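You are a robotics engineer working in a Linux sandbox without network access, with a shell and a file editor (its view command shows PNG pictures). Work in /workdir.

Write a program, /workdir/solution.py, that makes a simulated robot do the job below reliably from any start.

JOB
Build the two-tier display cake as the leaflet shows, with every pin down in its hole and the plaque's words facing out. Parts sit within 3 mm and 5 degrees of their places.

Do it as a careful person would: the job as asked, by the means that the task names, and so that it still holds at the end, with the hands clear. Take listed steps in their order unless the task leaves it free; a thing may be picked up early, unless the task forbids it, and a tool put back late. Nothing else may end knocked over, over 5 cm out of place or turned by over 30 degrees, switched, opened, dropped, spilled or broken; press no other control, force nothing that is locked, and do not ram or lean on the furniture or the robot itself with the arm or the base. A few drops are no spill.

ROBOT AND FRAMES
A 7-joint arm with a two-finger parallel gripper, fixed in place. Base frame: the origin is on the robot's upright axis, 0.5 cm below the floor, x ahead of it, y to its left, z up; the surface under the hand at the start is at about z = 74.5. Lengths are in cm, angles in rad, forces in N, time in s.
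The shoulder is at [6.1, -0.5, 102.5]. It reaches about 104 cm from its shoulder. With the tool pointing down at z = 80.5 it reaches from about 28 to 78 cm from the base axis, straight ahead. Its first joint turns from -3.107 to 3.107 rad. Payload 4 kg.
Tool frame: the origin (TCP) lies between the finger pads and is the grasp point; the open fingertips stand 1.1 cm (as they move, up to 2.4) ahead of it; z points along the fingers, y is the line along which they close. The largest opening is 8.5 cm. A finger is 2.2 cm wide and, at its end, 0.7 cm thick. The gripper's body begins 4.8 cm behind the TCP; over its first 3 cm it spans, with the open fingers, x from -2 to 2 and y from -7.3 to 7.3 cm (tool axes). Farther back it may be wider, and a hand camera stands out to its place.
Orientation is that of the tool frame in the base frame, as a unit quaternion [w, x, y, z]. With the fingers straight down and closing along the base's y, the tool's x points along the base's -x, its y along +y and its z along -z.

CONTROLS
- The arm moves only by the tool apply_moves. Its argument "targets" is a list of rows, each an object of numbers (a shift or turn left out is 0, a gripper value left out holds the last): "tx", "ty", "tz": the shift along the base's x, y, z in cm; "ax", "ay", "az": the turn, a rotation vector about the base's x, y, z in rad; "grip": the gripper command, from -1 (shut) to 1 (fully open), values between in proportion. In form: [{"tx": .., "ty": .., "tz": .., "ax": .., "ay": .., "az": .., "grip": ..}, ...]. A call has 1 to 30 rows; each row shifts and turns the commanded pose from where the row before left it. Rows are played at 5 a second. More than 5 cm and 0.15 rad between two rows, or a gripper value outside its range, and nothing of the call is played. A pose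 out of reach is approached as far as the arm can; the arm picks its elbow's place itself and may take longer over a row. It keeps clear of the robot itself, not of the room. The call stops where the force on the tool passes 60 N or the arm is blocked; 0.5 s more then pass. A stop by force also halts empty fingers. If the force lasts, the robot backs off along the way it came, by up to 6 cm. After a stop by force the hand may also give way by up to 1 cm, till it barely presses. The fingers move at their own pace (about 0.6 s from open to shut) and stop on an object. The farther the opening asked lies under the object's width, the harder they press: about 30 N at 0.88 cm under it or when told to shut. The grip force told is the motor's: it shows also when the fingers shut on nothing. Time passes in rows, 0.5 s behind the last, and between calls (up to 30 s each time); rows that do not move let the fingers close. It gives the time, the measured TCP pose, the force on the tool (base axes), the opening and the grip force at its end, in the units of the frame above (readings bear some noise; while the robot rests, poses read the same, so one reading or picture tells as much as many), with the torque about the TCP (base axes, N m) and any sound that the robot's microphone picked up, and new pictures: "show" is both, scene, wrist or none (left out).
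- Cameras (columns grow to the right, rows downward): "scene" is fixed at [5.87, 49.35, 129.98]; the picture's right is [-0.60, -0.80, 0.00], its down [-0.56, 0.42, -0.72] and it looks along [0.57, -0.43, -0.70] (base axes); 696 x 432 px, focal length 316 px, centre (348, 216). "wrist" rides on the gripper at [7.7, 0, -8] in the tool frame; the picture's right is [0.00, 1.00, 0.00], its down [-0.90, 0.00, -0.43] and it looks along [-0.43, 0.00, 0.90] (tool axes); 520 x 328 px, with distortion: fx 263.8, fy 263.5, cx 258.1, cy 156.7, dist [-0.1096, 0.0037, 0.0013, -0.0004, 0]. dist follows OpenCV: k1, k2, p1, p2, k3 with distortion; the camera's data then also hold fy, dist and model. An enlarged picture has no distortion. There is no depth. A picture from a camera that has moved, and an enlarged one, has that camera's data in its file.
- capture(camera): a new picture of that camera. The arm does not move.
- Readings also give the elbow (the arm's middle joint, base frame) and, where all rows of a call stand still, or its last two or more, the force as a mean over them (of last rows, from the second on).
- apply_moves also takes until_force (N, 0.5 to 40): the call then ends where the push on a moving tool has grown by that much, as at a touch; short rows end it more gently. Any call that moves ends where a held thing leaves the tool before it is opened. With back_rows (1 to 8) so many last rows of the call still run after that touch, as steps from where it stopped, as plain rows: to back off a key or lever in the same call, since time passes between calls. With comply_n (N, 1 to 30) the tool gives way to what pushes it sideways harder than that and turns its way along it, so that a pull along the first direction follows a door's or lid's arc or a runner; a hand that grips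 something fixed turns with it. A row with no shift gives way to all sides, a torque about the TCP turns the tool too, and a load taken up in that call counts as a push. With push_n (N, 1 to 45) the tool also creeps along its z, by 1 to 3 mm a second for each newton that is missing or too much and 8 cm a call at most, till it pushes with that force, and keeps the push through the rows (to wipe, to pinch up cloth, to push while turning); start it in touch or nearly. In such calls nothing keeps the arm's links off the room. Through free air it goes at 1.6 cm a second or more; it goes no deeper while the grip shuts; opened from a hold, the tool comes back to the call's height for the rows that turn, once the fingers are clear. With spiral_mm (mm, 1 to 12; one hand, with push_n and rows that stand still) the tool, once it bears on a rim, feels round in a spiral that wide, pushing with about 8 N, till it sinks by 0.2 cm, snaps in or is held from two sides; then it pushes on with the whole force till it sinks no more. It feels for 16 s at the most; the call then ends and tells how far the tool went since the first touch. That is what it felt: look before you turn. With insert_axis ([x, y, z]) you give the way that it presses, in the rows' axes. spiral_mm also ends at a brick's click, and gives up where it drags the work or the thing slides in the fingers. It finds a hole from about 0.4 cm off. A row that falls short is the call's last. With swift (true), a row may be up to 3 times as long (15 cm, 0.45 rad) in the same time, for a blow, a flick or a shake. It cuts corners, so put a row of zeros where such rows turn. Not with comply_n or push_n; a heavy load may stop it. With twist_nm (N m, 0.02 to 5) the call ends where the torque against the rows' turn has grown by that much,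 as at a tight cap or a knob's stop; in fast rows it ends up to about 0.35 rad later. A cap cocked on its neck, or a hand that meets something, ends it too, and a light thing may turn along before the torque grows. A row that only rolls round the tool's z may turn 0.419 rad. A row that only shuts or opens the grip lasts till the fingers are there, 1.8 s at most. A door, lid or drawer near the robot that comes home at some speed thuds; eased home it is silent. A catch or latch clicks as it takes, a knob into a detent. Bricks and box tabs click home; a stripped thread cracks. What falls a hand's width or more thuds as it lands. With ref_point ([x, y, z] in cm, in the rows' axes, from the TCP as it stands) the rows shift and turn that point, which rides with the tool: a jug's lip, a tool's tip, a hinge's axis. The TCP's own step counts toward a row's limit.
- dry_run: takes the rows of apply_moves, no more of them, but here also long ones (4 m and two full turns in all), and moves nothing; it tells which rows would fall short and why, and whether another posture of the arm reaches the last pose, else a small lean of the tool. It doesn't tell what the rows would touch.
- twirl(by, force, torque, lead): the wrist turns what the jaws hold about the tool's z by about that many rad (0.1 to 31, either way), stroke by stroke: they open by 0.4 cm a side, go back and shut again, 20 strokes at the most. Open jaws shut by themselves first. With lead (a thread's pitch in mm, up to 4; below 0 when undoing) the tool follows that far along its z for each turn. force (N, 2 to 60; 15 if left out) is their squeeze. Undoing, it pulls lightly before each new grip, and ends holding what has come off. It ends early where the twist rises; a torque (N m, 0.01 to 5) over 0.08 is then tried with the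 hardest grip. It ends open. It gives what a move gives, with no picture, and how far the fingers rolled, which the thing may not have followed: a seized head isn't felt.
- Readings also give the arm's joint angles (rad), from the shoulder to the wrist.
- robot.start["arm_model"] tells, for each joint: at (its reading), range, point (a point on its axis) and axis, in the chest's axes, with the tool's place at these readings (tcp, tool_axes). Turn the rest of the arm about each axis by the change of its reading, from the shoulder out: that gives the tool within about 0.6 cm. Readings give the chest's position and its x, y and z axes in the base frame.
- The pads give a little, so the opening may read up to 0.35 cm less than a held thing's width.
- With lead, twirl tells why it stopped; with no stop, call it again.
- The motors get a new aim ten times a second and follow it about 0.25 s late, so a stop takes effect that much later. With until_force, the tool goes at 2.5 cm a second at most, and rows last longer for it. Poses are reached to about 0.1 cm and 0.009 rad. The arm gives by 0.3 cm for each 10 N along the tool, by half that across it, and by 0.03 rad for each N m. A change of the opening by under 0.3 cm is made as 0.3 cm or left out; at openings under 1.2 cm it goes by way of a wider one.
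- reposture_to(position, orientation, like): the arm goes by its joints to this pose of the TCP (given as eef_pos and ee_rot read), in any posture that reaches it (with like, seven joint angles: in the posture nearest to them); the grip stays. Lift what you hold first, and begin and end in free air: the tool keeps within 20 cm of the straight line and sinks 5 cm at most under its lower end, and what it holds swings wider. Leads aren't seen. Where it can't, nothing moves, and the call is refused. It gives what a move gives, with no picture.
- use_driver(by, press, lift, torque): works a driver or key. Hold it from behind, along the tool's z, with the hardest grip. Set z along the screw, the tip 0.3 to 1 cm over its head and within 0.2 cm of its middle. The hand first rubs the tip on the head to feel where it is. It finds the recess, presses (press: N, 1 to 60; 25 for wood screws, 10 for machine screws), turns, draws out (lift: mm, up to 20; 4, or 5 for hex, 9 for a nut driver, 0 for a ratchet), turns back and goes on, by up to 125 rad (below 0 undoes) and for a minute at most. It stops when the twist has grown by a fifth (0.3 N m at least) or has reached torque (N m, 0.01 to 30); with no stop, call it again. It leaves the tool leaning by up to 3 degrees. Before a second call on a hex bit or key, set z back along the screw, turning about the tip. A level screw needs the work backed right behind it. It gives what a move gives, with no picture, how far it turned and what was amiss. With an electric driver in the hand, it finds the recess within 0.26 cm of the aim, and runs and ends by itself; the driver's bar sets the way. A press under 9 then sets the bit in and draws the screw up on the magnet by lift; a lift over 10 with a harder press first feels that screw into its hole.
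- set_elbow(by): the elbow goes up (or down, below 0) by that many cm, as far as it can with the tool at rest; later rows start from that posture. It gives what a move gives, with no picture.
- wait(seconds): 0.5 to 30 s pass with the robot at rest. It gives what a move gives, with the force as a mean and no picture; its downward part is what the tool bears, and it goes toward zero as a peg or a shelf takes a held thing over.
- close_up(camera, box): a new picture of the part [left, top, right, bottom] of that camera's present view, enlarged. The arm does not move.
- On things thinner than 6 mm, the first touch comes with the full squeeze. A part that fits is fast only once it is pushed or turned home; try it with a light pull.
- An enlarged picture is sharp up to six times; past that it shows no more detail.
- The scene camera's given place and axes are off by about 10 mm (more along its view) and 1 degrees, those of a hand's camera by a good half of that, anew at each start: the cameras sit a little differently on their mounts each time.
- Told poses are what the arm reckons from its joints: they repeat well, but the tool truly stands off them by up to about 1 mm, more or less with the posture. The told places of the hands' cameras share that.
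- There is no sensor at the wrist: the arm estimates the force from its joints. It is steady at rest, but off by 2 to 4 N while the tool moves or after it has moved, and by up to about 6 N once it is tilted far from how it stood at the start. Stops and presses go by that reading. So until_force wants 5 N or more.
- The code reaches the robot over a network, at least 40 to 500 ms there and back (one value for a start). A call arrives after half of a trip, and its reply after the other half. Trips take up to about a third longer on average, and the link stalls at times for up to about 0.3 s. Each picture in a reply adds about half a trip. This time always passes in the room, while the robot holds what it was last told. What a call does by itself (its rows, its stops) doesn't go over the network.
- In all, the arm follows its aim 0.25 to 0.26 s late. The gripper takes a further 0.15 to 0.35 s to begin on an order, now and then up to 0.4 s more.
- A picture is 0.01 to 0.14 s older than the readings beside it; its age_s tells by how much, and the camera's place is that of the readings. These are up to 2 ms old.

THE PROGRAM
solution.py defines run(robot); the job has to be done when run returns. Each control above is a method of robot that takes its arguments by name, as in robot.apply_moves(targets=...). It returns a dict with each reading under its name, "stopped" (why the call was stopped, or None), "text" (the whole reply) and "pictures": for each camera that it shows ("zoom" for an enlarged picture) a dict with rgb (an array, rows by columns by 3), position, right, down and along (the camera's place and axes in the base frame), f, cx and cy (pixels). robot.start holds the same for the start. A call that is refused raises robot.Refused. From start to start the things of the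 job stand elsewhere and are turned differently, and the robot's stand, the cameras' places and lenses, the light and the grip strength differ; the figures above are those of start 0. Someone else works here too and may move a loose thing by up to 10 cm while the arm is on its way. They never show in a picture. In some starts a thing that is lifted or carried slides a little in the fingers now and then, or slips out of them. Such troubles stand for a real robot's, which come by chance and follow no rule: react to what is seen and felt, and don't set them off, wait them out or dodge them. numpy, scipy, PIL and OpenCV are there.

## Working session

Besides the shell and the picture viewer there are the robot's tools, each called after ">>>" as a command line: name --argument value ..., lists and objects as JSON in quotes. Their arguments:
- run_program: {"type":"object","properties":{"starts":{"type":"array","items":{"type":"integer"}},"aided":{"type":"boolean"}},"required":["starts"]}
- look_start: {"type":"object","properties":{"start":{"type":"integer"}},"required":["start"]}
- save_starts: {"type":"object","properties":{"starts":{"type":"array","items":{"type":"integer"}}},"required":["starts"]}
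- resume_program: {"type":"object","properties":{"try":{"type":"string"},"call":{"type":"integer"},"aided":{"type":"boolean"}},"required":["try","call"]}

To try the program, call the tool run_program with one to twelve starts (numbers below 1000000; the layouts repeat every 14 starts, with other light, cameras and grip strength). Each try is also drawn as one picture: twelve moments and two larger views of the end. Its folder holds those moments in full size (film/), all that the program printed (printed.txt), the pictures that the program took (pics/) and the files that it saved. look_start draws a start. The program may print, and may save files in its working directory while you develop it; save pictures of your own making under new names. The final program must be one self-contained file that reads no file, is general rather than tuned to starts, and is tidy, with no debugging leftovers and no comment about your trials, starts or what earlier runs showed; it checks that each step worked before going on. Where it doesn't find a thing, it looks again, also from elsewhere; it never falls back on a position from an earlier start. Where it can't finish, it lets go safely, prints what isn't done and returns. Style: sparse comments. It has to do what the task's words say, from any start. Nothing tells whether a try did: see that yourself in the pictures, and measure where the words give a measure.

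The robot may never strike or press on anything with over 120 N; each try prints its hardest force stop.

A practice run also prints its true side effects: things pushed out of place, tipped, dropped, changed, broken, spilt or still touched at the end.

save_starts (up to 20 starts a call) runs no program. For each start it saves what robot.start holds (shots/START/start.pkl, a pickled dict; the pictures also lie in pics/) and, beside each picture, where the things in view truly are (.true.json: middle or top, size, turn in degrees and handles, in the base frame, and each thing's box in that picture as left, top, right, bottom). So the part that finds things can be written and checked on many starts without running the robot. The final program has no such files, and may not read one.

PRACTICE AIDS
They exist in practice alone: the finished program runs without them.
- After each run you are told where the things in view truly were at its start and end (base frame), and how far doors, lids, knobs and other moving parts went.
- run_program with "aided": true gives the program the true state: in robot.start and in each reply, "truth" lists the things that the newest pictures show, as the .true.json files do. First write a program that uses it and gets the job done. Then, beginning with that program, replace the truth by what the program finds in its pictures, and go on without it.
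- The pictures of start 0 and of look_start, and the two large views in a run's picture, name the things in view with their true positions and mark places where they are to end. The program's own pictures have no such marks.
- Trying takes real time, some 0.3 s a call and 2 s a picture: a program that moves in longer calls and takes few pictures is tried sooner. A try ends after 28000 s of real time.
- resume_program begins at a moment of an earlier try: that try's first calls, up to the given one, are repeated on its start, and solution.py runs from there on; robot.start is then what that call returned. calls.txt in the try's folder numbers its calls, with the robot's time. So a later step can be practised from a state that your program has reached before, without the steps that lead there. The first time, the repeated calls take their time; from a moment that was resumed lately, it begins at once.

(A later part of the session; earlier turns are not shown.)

```bash
cd /workdir && cat dev/src/80_plan.py dev/src/40_shape.py
```

```text
# ---------------------------------------------------------------- choosing grasps

STEEPEST_LEAN = rad(66)
RELEASE_ROOM = 0.8
HOP_COST = 2.0


@dataclass
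class Grasp:
    """The tool's pose in a part's frame, the part's width there, and a cost; or arrays of these."""
    tool: Pose
    width: np.ndarray
    cost: np.ndarray = 0.0

    def __getitem__(self, index):
        return Grasp(self.tool[index], np.asarray(self.width)[index], np.asarray(self.cost)[index])


def grasp_at(kind, grip, spot, angle, skew, side):
    """One grasp of a part, or None if the pads would miss the part or meet its pin."""
    depth, off = spot
    tool = Pose(grip.height * UP, rot_z(side) @ rot(skew * AHEAD) @ rot(angle * LEFT) @ TOOL_DOWN)
    width = 2 * max(piece.radius(grip.height) for piece in kind.pieces)
    if kind.round:
        end_to_end = abs(skew) > 1
        across = ((kind.points if end_to_end else kind.body.points) - tool.p) @ tool.R
        ends = across[[across[:, 1].argmin(), across[:, 1].argmax()]]
        tool = tool.shifted(tool.R @ np.r_[ends.mean(0)[:2], 0 if end_to_end else ends[:, 2].max()])
        width = np.ptp(ends[:, 1])
        if np.ptp(ends[:, 0]) / 2 + abs(off) > 0.85 or (rad(30) < abs(skew) < 1 and abs(np.sin(angle)) < 0.9):
            return None
    tool = tool.shifted((depth - finger_tip(width)) * tool.z + off * np.copysign(1, np.sin(2 * angle)) * tool.x)
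    return tool, round(width, 1), grip.cost + abs(skew) + 0.7 * max(1 - depth, 0) + abs(off)


@lru_cache(maxsize=None)
def grasps_of(kind):
    sides = circle(2) if kind is PLAQUE else circle(24)[:24 // kind.symmetry]
    found = [grasp_at(kind, grip, *choice) for grip in kind.grips
             for choice in product(grip.spots, rad(grip.angles), rad(grip.skews), sides)]
    tools, widths, costs = zip(*filter(None, found))
    return Grasp(Pose.gather(tools), np.array(widths), np.array(costs))


@dataclass
class Plan:
    """How to take a part, and either the seat it goes into or where it is put down for a new grasp."""
    cost: float
    tool: Pose = None
    grasp: Grasp = None
    room: float = 0.0
    seat: Seat = None
    rest: Pose = None


def cheapest(plans):
    return min(plans, key=lambda plan: plan.cost, default=Plan(np.inf))


class Planner:
    """Weighs the ways of handling one part among everything else on the table."""

    def __init__(self, kinematics, scene, part, spare=1.0):
        self.kin, self.scene, self.part, self.kind = kinematics, scene, part, part.kind
        self.relief = scene.relief(part, spare)

    def access(self, poses, grasps, room, lift=2.5):
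        """For poses of the part and grasps: the least cost over the part's symmetric turns, and its pose so turned."""
        turned = poses[:, None] @ Pose(R=rot_z(circle(self.kind.symmetry)))
        up = turned.R[..., 2, :]
        lean, slant = np.arccos(np.clip(-up @ grasps.tool.z.T, -1, 1)), abs(up @ grasps.tool.y.T)
        cost = np.full(lean.shape, np.inf)
        for width in np.unique(grasps.width):
            options = np.argwhere((lean < STEEPEST_LEAN) & (slant < 0.27) & (grasps.width == width))
            for first in range(0, len(options), 1000):
                i, j, k = options[first:first + 1000].T
                tools = turned[i, j] @ grasps.tool[k]
                way = tools, tools.shifted(lift * UP), self.kin.drawn_in(tools.shifted((lift + 5) * UP), 1.5)
                slack = np.min([self.kin.slack(stop) for stop in way], 0)
                reached = slack > 0.13 * self.relief.spare - 0.1
                cost[i[reached], j[reached], k[reached]] = (ramp(slack[reached], 0.3, 0)
                                                            + 0.6 * self.relief.crowding(tools[reached], width, room))
        cost += 0.6 * lean ** 2 + 2.5 * slant
        return cost.min(1), turned[np.arange(len(cost))[:, None], cost.argmin(1)]

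    def seating(self, poses, grasps):
        """As access, for seats. The camera should see the pin; a fruit may be let go with it most of the way in."""
        rise = 0.45 * self.kind.round * UP
        cost, turned = self.access(poses.shifted(rise), grasps, RELEASE_ROOM, 7.5 if self.kind is PLAQUE else 2.5)
        pin_angle = np.arcsin(-grasps.tool.x[:, 2]) + (0 if self.kind.round else rad(20))
        return cost + 0.5 * ramp(pin_angle, rad(25), rad(5)) + 3 * ramp(pin_angle, rad(9), 0), turned.shifted(-rise)

    def rests(self):
        """For each of the best places to put the part down, the poses in which it can rest there."""
        scene, kind = self.scene, self.kind
        if kind is PLAQUE:
            return [scene.plaque_stand @ Pose(R=rot_z(circle(2)))] if scene.plaque_stand else []
        return [Pose.gather([kind.resting(spot, circle(12), tilt) for tilt in kind.rests])
                for spot in scene.open_spots(self.part, self.kin.shoulder)]

    def plan(self, seats):
        """The best way to take the part on toward one of the seats, or just out of the way if there are none."""
        kind, grasps, pose = self.kind, grasps_of(self.kind), self.part.pose
        if kind.symmetry == 24:
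            pose = Pose(pose.p, rot_z(bearing(pose.z)) @ rot(angle_between(pose.z, UP) * LEFT))
        (wide, wide_pose), (narrow, narrow_pose) = (self.access(pose[None], grasps, room) for room in (1.3, 0.6))
        taking = np.minimum(wide[0], narrow[0] + 0.5) + grasps.cost

        def with_grasp(k, further_cost, **goal):
            turned, room = (wide_pose, 1.3) if wide[0, k] < narrow[0, k] + 0.5 else (narrow_pose, 0.6)
            return Plan(taking[k] + further_cost, turned[0, k] @ grasps.tool[k], grasps[k], room, **goal)

        final = np.flatnonzero((abs(grasps.tool.y[:, 2]) < 0.2) & (grasps.tool.z[:, 2] < -0.45))
        seating = np.full((1, len(final)), np.inf)
        if seats:
            seating = self.seating(Pose.gather([self.scene.pose_of(seat) for seat in seats]), grasps[final])[0]
        best = cheapest(with_grasp(k, cost, seat=seat) for seat, costs in zip(seats, seating) for k, cost in zip(final, costs))
        usable = np.array([k for k in np.argsort(taking)[:120] if taking[k] < np.inf], int)
        for number, rests in enumerate(self.rests() if len(usable) else []):
            if best.cost < HOP_COST + 2.0 + 0.7 * number:
                break
            way = flat_distance(kind.centre(rests), kind.centre(pose))
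            retaking = self.access(rests.shifted(-0.12 * kind.round * UP), grasps[final], 1.5)[0]
            onward = np.minimum((retaking + grasps.cost[final] + seating.min(0)).min(1), 7.0)
            onward += 0.2 * (np.roll(onward, -12) - onward)  # it may tip over into its next rest
            unchanged = (way < 4) & (rests.z @ pose.z > 0.9) & ((rests.x @ pose.x > 0) | (kind is not PLAQUE))
            onward += np.where(unchanged, np.inf, 0.7 * angle_between(rests.z, UP) + 0.01 * way)
            further = HOP_COST + self.access(rests, grasps[usable], RELEASE_ROOM)[0] + onward[:, None]
            i, k = np.unravel_index(np.argmin(further + taking[usable]), further.shape)
            best = cheapest([best, with_grasp(usable[k], further[i, k], rest=rests[i])])
        return best

    def places_to_put_down(self, grasp, first_choice):
        for rests in [first_choice[None]] + self.rests():
            cost, turned = self.access(rests.shifted(0.15 * UP), grasp[None], RELEASE_ROOM)
            if cost.min() < np.inf:
                yield turned[np.argmin(cost[:, 0] + angle_between(rests.z, UP)), 0]


# ---------------------------------------------------------------- the parts
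# A part's frame lies where its pin meets its body, with z up; the plaque's words face along x.

PIN_LENGTH = 1.2


@dataclass(eq=False)
class Piece:
    """A convex piece of a part: turned from a profile of (height, radius), or flat between faces at some x."""
    colour: str
    profile: list
    faces: tuple = ()

    @cached_property
    def points(self):
        if self.faces:
            return np.array([[x, y, h] for h, r in self.profile for x in self.faces for y in (-r, r)])
        return np.vstack([at_height(r * heading(circle(40)), h) for h, r in self.profile])

    @property
    def tinted(self):
        return self.colour not in ("white", "any")

    def radius(self, height):
        return np.interp(height, *np.transpose(self.profile), left=0, right=0)

    def heights(self, count):
        return np.linspace(self.profile[0][0], self.profile[-1][0], 2 * count + 1)[1::2]


@dataclass
class Grip:
    """Ways to hold a part at one height.

    spots: where that place lies on the pads, from their tips and off their middle.
    angles, skews: in degrees, between the part's axis and the fingers, and between it and the pads.
    """
    height: float
    spots: list
    angles: list
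    skews: tuple = (0,)
    cost: float = 0.0


@dataclass(eq=False)
class Kind:
    """A kind of part: pieces from the pin up, the height of its middle, and the tilts in which it rests."""
    name: str
    pieces: list
    middle: float
    rests: tuple
    grips: list
    symmetry: int = 24

    @property
    def body(self):
        return self.pieces[-1]

    @property
    def round(self):
        return self.middle < 1.4

    @cached_property
    def points(self):
        return np.vstack([piece.points for piece in self.pieces])

    @cached_property
    def reach(self):
        return norm(self.points - self.middle * UP, axis=1).max()

    def centre(self, pose):
        return pose.p + self.middle * pose.z

    def about(self, centre, turn):
        return Pose(centre - self.middle * turn[..., 2], turn)

    def resting(self, ground, yaw, tilt):
        """Poses of the part on points of the ground."""
        turn = rot_z(yaw) @ rot(rad(tilt) * LEFT)
        lowest = ((self.points - self.middle * UP) @ rot(rad(tilt) * LEFT)[2]).min()
        return self.about(ground - lowest * UP, turn)

    def lying_near(self, ground, reach):
        return Pose.gather([self.resting(square(ground, reach, 0.3)[:, None], circle(48), tilt) for tilt in self.rests if tilt])


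def fruit(name, colour, profile, middle, rests):
    return Kind(name, [THIN_PIN, Piece(colour, profile)], middle, rests, [
        Grip(middle, [(0.95, 0), (0.7, 0), (0.5, 0), (0.5, 0.25)], range(10, 56, 5)),
        Grip(middle, [(0.6, 0)] + ANYWHERE, range(-172, 180, 15), (0, -14, 14, -28, 28, -40, 40), 0.05),
        Grip(middle, [(0.7, 0)] + ANYWHERE, range(-180, 180, 20), (-58, 58, -72, 72, -88, 88), 0.5)])


ANYWHERE = [(0.95, 0), (0.9, 0.5), (0.9, -0.5)]
FROM_THE_SIDE = [sign * angle for angle in range(45, 136, 15) for sign in (1, -1)]
THIN_PIN = Piece("white", [(-PIN_LENGTH, 0.12), (-0.87, 0.2), (0, 0.2)])
BALL = [(1.25 + 1.35 * np.sin(a), 1.35 * np.cos(a)) for a in np.linspace(-1.35, 1.55, 21)]
BERRY = [(0.1, 0.4), (0.2, 0.79), (0.35, 1.03), (0.55, 1.23), (0.8, 1.33), (1.1, 1.345), (1.5, 1.3), (2.0, 1.12),
         (2.5, 0.88), (2.9, 0.66), (3.15, 0.36), (3.28, 0.1)]
STRAWBERRY = fruit("strawberry", "red", BERRY, 1.2, (87, 110))
GREEN_BALL = fruit("green melon ball", "green", BALL, 1.25, (60, 85, 111, 144, 180))
ORANGE_BALL = fruit("orange melon ball", "orange", BALL, 1.25, GREEN_BALL.rests)
PLAQUE = Kind("plaque", [Piece("white", [(-PIN_LENGTH, 1.98), (-0.85, 2.2), (0, 2.2)], (-0.15, 0.15)),
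                         Piece("any", [(0, 3.6), (3.1, 3.6)], (-0.15, 0.15))],
              1.55, (-90, 90),
              [Grip(2.3, [(1.2, 0), (0.8, 0), (1.0, 0.65)], np.arange(-39, 40, 1.5), (0, -5, 5, -10, 10)),
               Grip(1.9, [(0.05, 1.05)], [*range(-90, -24, 5), *range(25, 91, 5)], cost=1.0)], 1)
PILLAR = Kind("pillar", [Piece("white", [(-PIN_LENGTH, 0.26), (-0.83, 0.4), (0, 0.4)]),
                         Piece("white", [(0, 1.0), (0.3, 1.0), (0.65, 0.77)]),
                         Piece("white", [(0.65, 0.77), (3.85, 0.77)]),
                         Piece("white", [(3.85, 0.77), (4.7, 1.0), (5.0, 1.0)])],
              2.5, (0, 90), [Grip(4.85, [(1.1, 0)], range(-40, 41, 10)),
                             Grip(4.85, [(0.5, 0.45)], (-50, -40, -30, 30, 40, 50), cost=0.4),
                             Grip(2.3, [(0.65, 0), (0.4, 0.45)], FROM_THE_SIDE, cost=0.3)])
CANDLE = Kind("candle", [THIN_PIN, Piece("white", [(0, 0.45), (0.5, 0.68), (0.6, 0.68)]),
                         Piece("blue", [(0.6, 0.37), (5.6, 0.37)])],
              3.1, (93,), [Grip(4.3, [(1.2, 0)], range(-40, 41, 10)),
                           Grip(2.8, [(0.36, 0), (0.2, 0.75)], FROM_THE_SIDE, cost=0.3)])
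SMALL_CAKE = Kind("small cake", [Piece("white", [(-PIN_LENGTH, 4.0), (0, 4.0)]), Piece("white", [(0, 5.8), (0.4, 5.8)]),
                                 Piece("pink", [(0.4, 5.2), (4.7, 5.2)]),
                                 Piece("any", [(4.7, 1.0), (6.3, 1.8), (8.6, 0.1)])],
                  4.7, (0,), [Grip(6.4, [(1.0, 0), (0.6, 0)], range(-45, 46, 15))], 3)


# ---------------------------------------------------------------- outlines of parts in pictures

def edge_score(kind, poses, views):
    """For many poses: how clearly the views show the sides of each piece where they would be."""
    total = 0
    for piece in kind.pieces:
        heights = piece.heights(5)
        radius = piece.radius(heights)[:, None]
        margin = min(0.25, 0.6 * radius.max())
        found, looked = 0.5, 3.0
        for view, side in product(views, (-1, 1)):
            axis = poses.carry(outer(heights, UP))
            sight = unit(view.origin - axis)
            out = side * unit(np.cross(poses.z[:, None], sight))
            inside, outside = (view.project(axis + (radius + shift) * out) for shift in (-margin, margin))
            layer = view.layer(piece.colour)
            score = view.sample(layer, inside) * view.contrast(inside, outside)
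            if piece.tinted:
                score *= 1 - 0.5 * view.sample(layer, outside)
            shown = view.sample(view.free, inside)
            if piece is not kind.body and kind.round:
                to_body = kind.centre(poses)[:, None] - axis
                shown *= (dot(to_body, sight) < 0) | (norm(np.cross(to_body, sight), axis=-1) > 1.4)
            found, looked = found + (shown * score).sum(1), looked + shown.sum(1)
        total = total + found / looked
    return total / len(kind.pieces)


def pin_evidence(kind, poses, view):
    """For many poses of a fruit: above 0 where a view shows its pin as a pale bar, below 0 where it fails to."""
    axis = poses.carry(outer(np.linspace(-0.15, -1.1, 6), UP))
    sight, to_body = unit(view.origin - axis), kind.centre(poses)[:, None] - axis
    across = unit(np.cross(poses.z[:, None], sight))
    left, *inside, right = (view.project(axis + shift * across) for shift in (-0.3, -0.11, 0, 0.11, 0.3))
    a, colour, b = (view.sample(view.rgb, np.array(pixels)) for pixels in (left, inside, right))
    ground = a + (b - a) * np.clip(dot(colour - a, b - a) / (dot(b - a, b - a) + 1e-6), 0, 1)[..., None]
    bar = (norm(colour - ground, axis=-1) / (norm(ground, axis=-1) + 0.2) * np.where((colour - ground).sum(-1) > 0, 1, 0.5)
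           * view.sample(view.layer("pale"), np.array(inside)))
    shown = view.sees(axis) & ((dot(to_body, sight) < 0) | (norm(np.cross(to_body, sight), axis=-1) > 1.45))
    return (shown * ((bar / (bar + 0.08)).mean(0) - 0.2)).mean(1)


def plaque_score(poses, views, margin):
    """For many poses of the plaque: how clearly its faces' borders show, with colour on the front alone."""
    border = np.array([(a, b) for a in (-1, 1) for b in (-0.9, -0.45, 0, 0.45, 0.9)])
    border = np.r_[border, border[:, ::-1]]
    x, y, z = PLAQUE.body.points.max(0)
    faces = [(AHEAD, [x, 0, z / 2], UP, z / 2), (-AHEAD, [-x, 0, z / 2], UP, z / 2), (UP, [0, 0, z], AHEAD, x)]
    total = 0
    for view, (normal, middle, across, half) in product(views, faces):
        inside, outside = (view.project(poses.carry(middle + border * np.maximum([y + shift, half + shift], 0) @ [LEFT, across]))
                           for shift in (-margin, margin))
        plain = view.sample(view.layer("white"), inside)
        fits = 1 - plain if normal[0] > 0 else plain
        score = view.sample(view.free, outside) * (fits * view.contrast(inside, outside) + fits - 1)
        total = total + ramp(dot(unit(view.origin - poses.p), poses.R @ normal), 0, 0.3) * score.mean(1)
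    return total


def outline(kind, pose, view):
    """Visible points of a part's outline: in its frame, with their outward normals and their pieces."""
    scale, pieces = view.scale(kind.centre(pose)), kind.pieces
    pixels = [view.project(pose.carry(piece.points)).astype(np.float32) for piece in pieces]
    hulls = [cv2.convexHull(points, returnPoints=False)[:, 0] for points in pixels]
    found = []
    for number, (piece, flat, hull) in enumerate(zip(pieces, pixels, hulls)):
        loop = np.r_[hull, hull[0]]
        steps = np.diff(flat[loop], axis=0)
        way = np.r_[0, np.cumsum(norm(steps, axis=1))]
        at = np.linspace(0, way[-1], int(np.clip(way[-1] / scale / 0.12, 8, 70)), endpoint=False)
        points = np.stack([np.interp(at, way, column) for column in piece.points[loop].T], -1)
        normals = unit(steps[np.searchsorted(way[1:-1], at, "right")] @ [[0, -1], [1, 0]])
        world = pose.carry(points)
        shown = view.sees(world)
        for other, other_flat, other_hull in zip(pieces, pixels, hulls):
            if other is not piece:
                depth = np.array([cv2.pointPolygonTest(other_flat[other_hull], tuple(pixel), True)
                                  for pixel in view.project(world)]) / scale
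                in_front = (other.heights(1) - piece.heights(1)) * dot(view.origin - world, pose.z) < 0
                shown &= (depth < -0.06) | (in_front & (other.tinted != piece.tinted))
        found.append((points[shown], normals[shown], np.full(shown.sum(), number)))
    return [np.concatenate(column) for column in zip(*found)]


def find_edges(kind, pose, view, reach):
    """The outline's points with the nearest clear edge in the picture for each."""
    points, normals, numbers = outline(kind, pose, view)
    scale, pieces = view.scale(kind.centre(pose)), kind.pieces
    offsets = np.arange(-int(2 * reach * scale) - 8, int(2 * reach * scale) + 9) / 2
    start = view.project(pose.carry(points))
    rays = start[:, None] + offsets[:, None] * normals[:, None]
    colours = view.sample(view.rgb, rays)
    contrast = norm(colours[:, 8:-4] - colours[:, 4:-8], axis=-1) / (norm(colours, axis=-1).mean(1, keepdims=True) + 0.3)
    match = np.zeros(rays.shape[:2])
    for number, piece in enumerate(pieces):
        match[numbers == number] = view.sample(view.layer(piece.colour), rays[numbers == number])
    tinted = np.array([piece.tinted for piece in pieces])[numbers, None]
    offsets = offsets[6:-6]
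    strength = contrast * match[:, :-12] * (1 - 0.6 * tinted * match[:, 12:]) * view.sample(view.free, rays)[:, 12:]
    crest = (contrast >= np.roll(contrast, 1, 1)) & (contrast >= np.roll(contrast, -1, 1))
    best = np.clip((crest * np.sqrt(strength) * np.exp(-0.5 * (offsets / offsets[-1]) ** 2)).argmax(1), 1, len(offsets) - 2)
    rows = np.arange(len(best))
    before, at, after = (contrast[rows, best + k] for k in (-1, 0, 1))
    shift = offsets[best] + np.clip((after - before) / np.maximum(2 * at - before - after, 1e-6), -1, 1) / 4
    return points, normals, numbers, start + shift[:, None] * normals, ramp(strength[rows, best], 0.012, 0.05)


def fit_outline(kind, pose, views, play=np.ones(6), axes=np.eye(3), sunk=False, reach=0.4):
    """Lays a part's outline onto the views; gives the pose and the share of each piece that fits.

    play tells by about how much the given pose can be off along and about the axes; a sunk pin is left out.
    """
    def moved(values):
        return kind.about(kind.centre(pose) + axes @ values[:3], rot(axes @ values[3:6]) @ pose.R)

    def misses(values):
        now = moved(values)
        return np.concatenate([dot((view.project(now.carry(points)) - seen) / view.scale(pose.p) + slip, normals)
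                               for view, slip, (points, normals, _, seen, _) in zip(views, values[6:].reshape(-1, 2), edges)])

    values = np.zeros(6 + 2 * len(views))
    doubt = np.r_[play, np.full(2 * len(views), 0.02)]
    for reach in (0.12, 0.1, 0.08) if kind is PLAQUE else np.geomspace(reach, 0.1, 4):
        edges = [find_edges(kind, moved(values), view, reach) for view in views]
        numbers, clear = (np.concatenate([edge[k] for edge in edges]) for k in (2, 4))
        clear = clear * (numbers >= sunk)
        slopes = np.transpose([misses(values + step) - misses(values) for step in 1e-3 * np.eye(len(values))]) * 1e3
        for softness in (1, 0.5, 0.3, 0.25):
            miss = misses(values)
            weights = clear / (1 + (miss / (softness * reach)) ** 2) ** 1.5 / 0.04 ** 2
            values = values - np.linalg.solve((slopes.T * weights) @ slopes + np.diag(doubt ** -2),
                                              slopes.T @ (weights * miss) + values / doubt ** 2)
    good = clear * (abs(misses(values)) < 0.06)
    return moved(values), np.array([(good[numbers == k].sum() + 1) / ((numbers == k).sum() + 3)
                                    for k in range(len(kind.pieces))])
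```

```bash
cd /workdir && cat dev/src/74_measure.py dev/src/85_survey.py dev/src/70_cake.py
```

```text
# ---------------------------------------------------------------- measuring parts

def refit(kind, pose, views, play, axes=np.eye(3), sunk=False):
    """A part's pose as the views show it, if that is close to a given pose; else None."""
    if kind is SMALL_CAKE:
        marks = [mark for view in views for mark in seen_holes(view, pose.carry(CANDLE_HOLES), 1.2)]
        if len(marks) < 2:
            return None
        move, misses = fit_marks(marks, pose.p + kind.grips[0].height * pose.z, np.array(play), axes)
        return move @ pose if np.median(misses) < 0.15 else None
    pose, shares = fit_outline(kind, pose, views, play, axes, sunk)
    return pose if shares[1:].mean() > 0.45 else None


def refit_held(kind, pose, view):
    """As refit, for a part between the pads: it may have slid, most likely along its length."""
    along = unit(pose.z - view.tool.y * (pose.z @ view.tool.y))
    axes = np.column_stack([np.cross(view.tool.y, along), view.tool.y, along])
    if kind is SMALL_CAKE:
        return refit(kind, pose, [view], [0.3, 0.04, 0.3, 0.007, 0.012, 0.007], axes)
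    play = [0.05, 0.04, 0.3, 0.04, 0.012, 0.01] if kind.round else [0.012, 0.04, 0.3, 0.02, 0.003, 0.005]
    fits = []
    for across, along, handicap in ((0, 0, 0), (0, 0.38, 0.05), (0, -0.38, 0.05), (0.4, 0, 0.2), (-0.4, 0, 0.2)):
        seen, shares = fit_outline(kind, pose.shifted(axes @ [across, 0, along]), [view], play, axes, reach=0.2)
        if shares[1:].mean() > 0.4:
            fits.append((shares.mean() - handicap, seen))
    return max(fits, key=lambda fit: fit[0])[1] if fits else None


def pin_shows(kind, pose, views, times):
    evidence = np.array([pin_evidence(kind, pose[None], view)[0] for view in views])
    return (evidence > 0.15).sum() >= times + (evidence < -0.08).sum()


def blob_centre(view, colour, near):
    """The pixel at the middle of the fruit-sized patch of a colour that is nearest to a point, or None."""
    scale = view.scale(near)
    step = scale / 8
    small = cv2.resize(view.rgb, None, fx=1 / step, fy=1 / step, interpolation=cv2.INTER_AREA)
    match = cv2.resize(view.layer(colour), None, fx=1 / step, fy=1 / step, interpolation=cv2.INTER_AREA)
    middles = (view.project(near) + 0.5) / step - 0.5 + np.stack(every(*[np.arange(-18, 19)] * 2), -1)
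    inside, outside = (middles[:, None] + 8 * radius * heading(circle(24))[:, :2] for radius in (1.12, 1.55))
    a, b = view.sample(small, inside), view.sample(small, outside)
    edge = np.tanh(6 * norm(a - b, axis=-1) / (norm(a + b, axis=-1) + 0.3))
    filled = view.sample(match, inside)
    score = (filled * edge).mean(1) * filled.mean(1) ** 2
    best = np.argmax(score - 0.008 * norm(middles - middles.mean(0), axis=1))
    return (middles[best] + 0.5) * step - 0.5 if score[best] > 0.25 else None


def best_fit(kind, guesses, views, tries=3):
    """Fits the most promising of many guessed poses; None if none of them fits."""
    def merit(poses):
        return edge_score(kind, poses, views) + sum(pin_evidence(kind, poses, view) / 3 for view in views if kind.round)

    score, fits = merit(guesses), []
    for _ in range(tries):
        guess = guesses[score.argmax()]
        score[(dot(guesses.z, guess.z) > 0.99) & (norm(guesses.p - guess.p, axis=1) < 1.0)] = -9
        upright = guess.z[2] > 0.99
        tilt = 0.012 if upright and not kind.round else 1
        pose, shares = fit_outline(kind, guess, views, [1, 1, 1, tilt, tilt, 1], sunk=upright)
        fits.append((shares.mean() + merit(pose[None])[0], shares, pose))
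    _, shares, pose = max(fits, key=lambda fit: fit[0])
    return pose if shares[1:].mean() > 0.5 else None


def measure_fruit(kind, near, views):
    pixels = [blob_centre(view, kind.body.colour, near) for view in views]
    seen = [(view.origin, view.ray(pixel)) for view, pixel in zip(views, pixels) if pixel is not None]
    if len(seen) < 2:
        return None
    pose = kind.about(meeting_points(*np.swapaxes(seen, 0, 1))[0], np.eye(3))
    height = np.linspace(-1, 1, 5000)
    turns = rot(swing(UP, at_height(heading(2.39996 * np.arange(5000)) * np.sqrt(1 - height ** 2)[:, None], height)))
    for tries in (1, 3):
        pose = pose and best_fit(kind, kind.about(kind.centre(pose), turns), views, tries)
    if pose is None or pin_shows(kind, pose, views, 1 if pose.z[2] > 0.43 or kind is STRAWBERRY else 2):
        return pose
    if len(seen) > 3 and not pin_shows(kind, pose, views, 1):  # a pin that shows from no side is in a hole
        return refit(kind, kind.about(kind.centre(pose), np.eye(3)), views, [1, 1, 1, 0.01, 0.01, 0.01], sunk=True)
    return None


def measure_plaque(guesses, views):
    pose = guesses[plaque_score(guesses, views, 0.25).argmax()]
    for half, turn in ((0.6, 0.12), (0.15, 0.03)):
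        turns = rot_z(np.linspace(-turn, turn, 9)) @ pose.R
        guesses = Pose.gather([PLAQUE.about(square(PLAQUE.centre(pose) + rise * UP, half, half / 6)[:, None], turns)
                               for rise in (0, -0.08, 0.08)])
        pose = guesses[plaque_score(guesses, views, 0.08).argmax()]
    return refit(PLAQUE, pose, views, [0.1, 0.1, 0.1, 0.003, 0.003, 0.02], sunk=True)


def measure(kind, near, ground, views):
    """The pose of a part whose middle is near a point above a ground's height, or None."""
    if kind.round:
        return measure_fruit(kind, near, views)
    if kind is SMALL_CAKE:
        top = next(filter(None, (match_holes(view, near, CANDLE_HOLES, 0.08) for view in views)), None)
        return top and refit(kind, kind.about(top.p, top.R), views, [1, 1, 0.3, 0.02, 0.02, 1])
    if near[2] - ground < 1.25:
        guesses = kind.lying_near(at_height(near, ground), 2.4)
    elif kind is PLAQUE:
        guesses = Pose.gather([kind.about(square(near, 2.0, 0.25)[:, None], rot_z(circle(60)))])
    else:
        guesses = kind.about(square(near, 1.3, 0.1), np.eye(3))
    return measure_plaque(guesses, views) if kind is PLAQUE else best_fit(kind, guesses, views)


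# ---------------------------------------------------------------- looking over the table

ROUGH_TABLE_HEIGHT = 74.5


class Surveyor:
    """Moves the camera about to set up the scene and to keep it current."""

    def __init__(self, mover):
        self.mover, self.arm, self.camera, self.kin = mover, mover.arm, mover.camera, mover.kin
        self.scene = None

    def sweep(self, azimuth, table, relief):
        views = []
        offsets = rad(np.linspace(-65, 65, 6))
        if self.kin.split(self.arm.pose)[0] > azimuth:
            offsets = offsets[::-1]
        for radius, lean, way in ((50, 24, 1), (60, 42, -1)):
            for offset in offsets[::way]:
                with suppress(Setback):
                    self.mover.travel(self.kin.join([azimuth + offset, radius, table + 30, 0, -rad(lean), 0]), relief)
                    views.append(self.camera.wide())
        return views

    def look_around(self, point, relief, distance, slope, turn=0.0):
        sides = bearing(point - self.kin.shoulder) + turn + circle(4)
        return [self.mover.look_at(point, relief, distance, wanted=UP + slope * heading(side)) for side in sides]

    def set_up(self, overview):
        """Finds the bare cake, calibrates the camera on it, and takes stock of the table."""
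        chart, table = Chart(30 * AHEAD, 90), ROUGH_TABLE_HEIGHT
        relief = Relief(chart, np.full(chart.points.shape[:2], table + 16))
        top = find_board([overview], chart, table)
        with suppress(Setback):
            self.mover.untwist(self.kin.join([self.kin.split(self.arm.pose)[0], 50, table + 30, 0, 0, 0]), relief)
        for turn in (0.0, 0.8, -0.8, 0.4):
            views = self.sweep(turn if top is None else bearing(top - self.kin.shoulder), table, relief)
            top = find_board(views, chart, table)
            if top is not None:
                views += self.look_around(top, relief, 28, 0.55, turn)
                self.camera.learn_colours(views[-4:], top)
                if cake := calibrate(views, self.camera.mount, top):
                    self.scene = Scene(cake, find_leaflet(views, cake.p[2] - CAKE_HEIGHT, cake.p))
                    self.scene.take_stock(views)
                    self.find_slot()
                    return
        raise Setback("the large cake was not found")

    def find_slot(self):
        """Turns the cake's frame to the one of three possible sides that has the slot."""
        scene = self.scene
        cakes, relief = scene.cake @ Pose(R=rot_z(circle(3))), scene.relief()
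        scores = [slot_score(self.mover.look_at(slot.p, relief, 26, 6, wanted=UP + 0.15 * slot.x), slot)
                  for slot in cakes @ Pose(SLOT)]
        trace("slot", np.array(scores))
        scene.cake = cakes[np.argmax(scores)]

    def find_cake_again(self, slope=0.5):
        scene = self.scene
        heights, before = scene.heights(), scene.cake
        around = flat_distance(scene.chart.points, before.p)
        relief = Relief(scene.chart, np.maximum(heights, heights[around < 9].max() * (around < 20)))
        for turn in (0.0, 0.8, 0.4):
            views = self.look_around(scene.cake.p, relief, 36, slope, turn)
            top = find_board(views, Chart(scene.cake.p, 35), scene.table)
            scene.match_cake(views, scene.cake.p if top is None else top)
            if scene.track_cake(views):
                if not scene.seats[0].filled and flat_distance(scene.cake.p, before.p) > 1:
                    self.find_slot()
                return views
        raise Setback("the large cake was not found again")

    def survey(self):
        scene = self.scene
        self.find_cake_again()
        relief = Relief(scene.chart, np.maximum(scene.heights(), scene.table + 12))
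        self.arm.set_opening(FULL_OPENING)
        scene.take_stock(self.sweep(bearing(scene.cake.p - self.kin.shoulder), scene.table, relief))
        trace("stock", self)

    def inspect(self):
        """Looks at the cake from all sides and marks as empty each seat that does not show its part's colour."""
        scene = self.scene
        views = self.find_cake_again(slope=0.9)
        for seat in scene.seats:
            body = seat.kind.body
            if seat.filled and body.tinted:
                axis = scene.pose_of(seat).carry(outer(body.heights(4), UP))
                seat.filled = max(view.sample(view.layer(body.colour), view.project(axis)).mean() for view in views) > 0.4
                trace("inspect", seat.kind.name, np.array([view.sample(view.layer(body.colour), view.project(axis)).mean() for view in views]))

    def measure(self, part):
        """Measures a loose part from close by, and the fruit next to it."""
        scene, relief, views = self.scene, self.scene.relief(), []
        beside = [other for other in scene.loose if other.kind.round and other is not part and not other.measured
                  and flat_distance(other.centre, part.centre) < 7]
        radius = max([part.kind.reach + 2] + [flat_distance(other.centre, part.centre) + 2 for other in beside])
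        for count in range(1, 5):
            views.append(self.mover.look_at(part.centre, relief, 20, radius, unlike=views))
            if count >= (3 if part.kind is PLAQUE or part.kind.round else 2):
                if pose := measure(part.kind, part.centre, scene.ground(part.centre), views):
                    break
        else:
            scene.false_finds.append((part.kind, part.centre))
            raise Setback(f"a {part.kind.name} is not where it was seen")
        part.pose, part.measured = pose, True
        if part.kind is PLAQUE and pose.z[2] > 0.9 and flat_distance(pose.p, scene.cake.p) > 13:
            scene.plaque_stand = pose
        trace("measured", part, count)
        for other in beside:
            pose = measure_fruit(other.kind, other.centre, views[:3])
            if pose and norm(other.kind.centre(pose) - other.centre) < 1.2:
                other.pose, other.measured = pose, True
                trace("  beside", other)


# ---------------------------------------------------------------- the cakes
# The large cake's frame lies at the middle of its top, with x toward the plaque's slot.

BOARD_HEIGHT, CAKE_HEIGHT = 0.8, 7.8
FRUIT_HOLES = 7.1 * heading(circle(9))
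PILLAR_HOLES = 3.6 * heading(circle(3) + rad(60))
TOP_HOLES = np.r_[FRUIT_HOLES, PILLAR_HOLES]
SLOT = np.array([10.8, 0, 2.2 - CAKE_HEIGHT])
UPPER_TIER = 5.0 * UP
CANDLE_HOLES = at_height(3.7 * heading(circle(6) + rad(30)), SMALL_CAKE.middle)


def find_board(views, chart, table):
    """The middle of the cake's top, by its gold board, or None."""
    gold = chart.evidence(views, "gold", table + BOARD_HEIGHT)
    cream = (ramp(chart.evidence(views, "light", table + CAKE_HEIGHT), 0.85, 1.1)
             * (1 - chart.evidence(views, "gold", table + CAKE_HEIGHT)))
    rim = chart.ring_mean(gold, 10.2, 11.9) - chart.ring_mean(gold, 12.1, 13.8)
    found = chart.peaks(rim * ramp(chart.ring_mean(cream, 0, 8), 0.1, 0.4), 0.2, 25, 1)
    return at_height(found[0][1], table + CAKE_HEIGHT) if found else None


def pair_holes(view, pixels, places, reach):
    """Indices of the places that have a seen hole within reach, and the pixels of these holes."""
    if not len(pixels) or not len(places):
        return np.zeros(0, int), np.zeros((0, 2))
    off = norm(view.on_level(pixels, places[:, 2:]) - places[:, None], axis=-1)
    matched = np.flatnonzero(off.min(1) < reach)
    return matched, pixels[off.argmin(1)[matched]]


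def match_holes(view, near, pattern, stretch):
    """The pose in which a flat pattern of holes is seen about a point, or None."""
    points = view.on_level(view.holes(near), near[2])
    seen = points[flat_distance(points, near) < norm(pattern[0]) + 4] @ [1, 1j, 0]
    model = pattern @ [1, 1j, 0]
    i, j, k = every(range(len(seen)), range(len(seen)), range(3))
    if len(seen) < 0.66 * len(model):
        return None
    turn = (seen[j] - seen[i]) / (model[k + 3] - model[k])
    middle = seen[i] - turn * model[k]
    off = abs((middle[:, None] + turn[:, None] * model)[..., None] - seen).min(-1)
    score = ramp(off, 0.8, 0.1).mean(1) * (abs(abs(turn) - 1) < stretch)
    best = score.argmax()
    if score[best] < 0.6:
        return None
    return Pose(np.array([middle[best].real, middle[best].imag, near[2]]), rot_z(np.angle(turn[best])))


def calibrate(views, mount, top):
    """Fits the camera's mount and the bare cake's pose to its twelve holes; None if they disagree."""
    found = [(view, pose) for view in views if (pose := match_holes(view, top, TOP_HOLES, 0.15))]
    if len(found) < 4:
        return None
    yaw = np.angle(sum(np.exp(3j * bearing(pose.x)) for _, pose in found)) / 3
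    pairs = [(view, *pair_holes(view, view.holes(top), Pose(pose.p, rot_z(yaw)).carry(TOP_HOLES), 1.3))
             for view, pose in found]

    def misses(values):
        mount.set(values[:6])
        places = Pose(values[6:9], rot_z(values[9])).carry(TOP_HOLES)
        return np.concatenate([(view.project(places[index]) - pixels).ravel() for view, index, pixels in pairs]
                              + [values[:3] / 2, values[3:6] / 0.04])

    fit = least_squares(misses, np.r_[np.zeros(6), top, yaw], loss="soft_l1")
    if np.percentile(abs(fit.fun), 92) > 1.5:
        return None
    places = Pose(fit.x[6:9], rot_z(fit.x[9])).carry(TOP_HOLES)
    pairs = [(view, *pair_holes(view, view.holes(top), places, 0.6)) for view in views]
    values = least_squares(misses, fit.x, loss="soft_l1", f_scale=0.5).x
    mount.set(values[:6])
    return Pose(values[6:9], rot_z(values[9]))


def slot_score(view, slot):
    """How clearly a view shows the lines of the slot at a pose."""
    points = slot.carry(outer(np.arange(-0.5, 0.5, 0.04), AHEAD)[:, None] + outer(np.arange(-1.5, 1.6, 0.3), LEFT))
    light = view.sample(view.layer("light"), view.project(points)).mean(1)
    return abs(np.diff(light)).sum() / (light.mean() + 0.2)


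def seen_holes(view, places, reach):
    """The places that show as holes in a view, each as (view, place, pixel)."""
    index, pixels = pair_holes(view, view.holes(places.mean(0)), places, reach) if len(places) else ([], [])
    return [(view, places[k], pixel) for k, pixel in zip(index, pixels)]


def fit_marks(marks, pivot, play, axes=np.eye(3)):
    """The move about a pivot that brings places onto their pixels, and how far each then misses."""
    def move(values):
        turn = rot(axes @ values[3:])
        return Pose(pivot + axes @ values[:3] - turn @ pivot, turn)

    def misses(values):
        places = move(values).carry(np.array([place for _, place, _ in marks]))
        return np.array([(view.project(place) - pixel) / view.scale(place) for place, (view, _, pixel) in zip(places, marks)])

    values = play * least_squares(lambda x: np.r_[misses(x * play).ravel() / 0.04, x], np.zeros(6), loss="soft_l1").x
    return move(values), norm(misses(values), axis=1)
```

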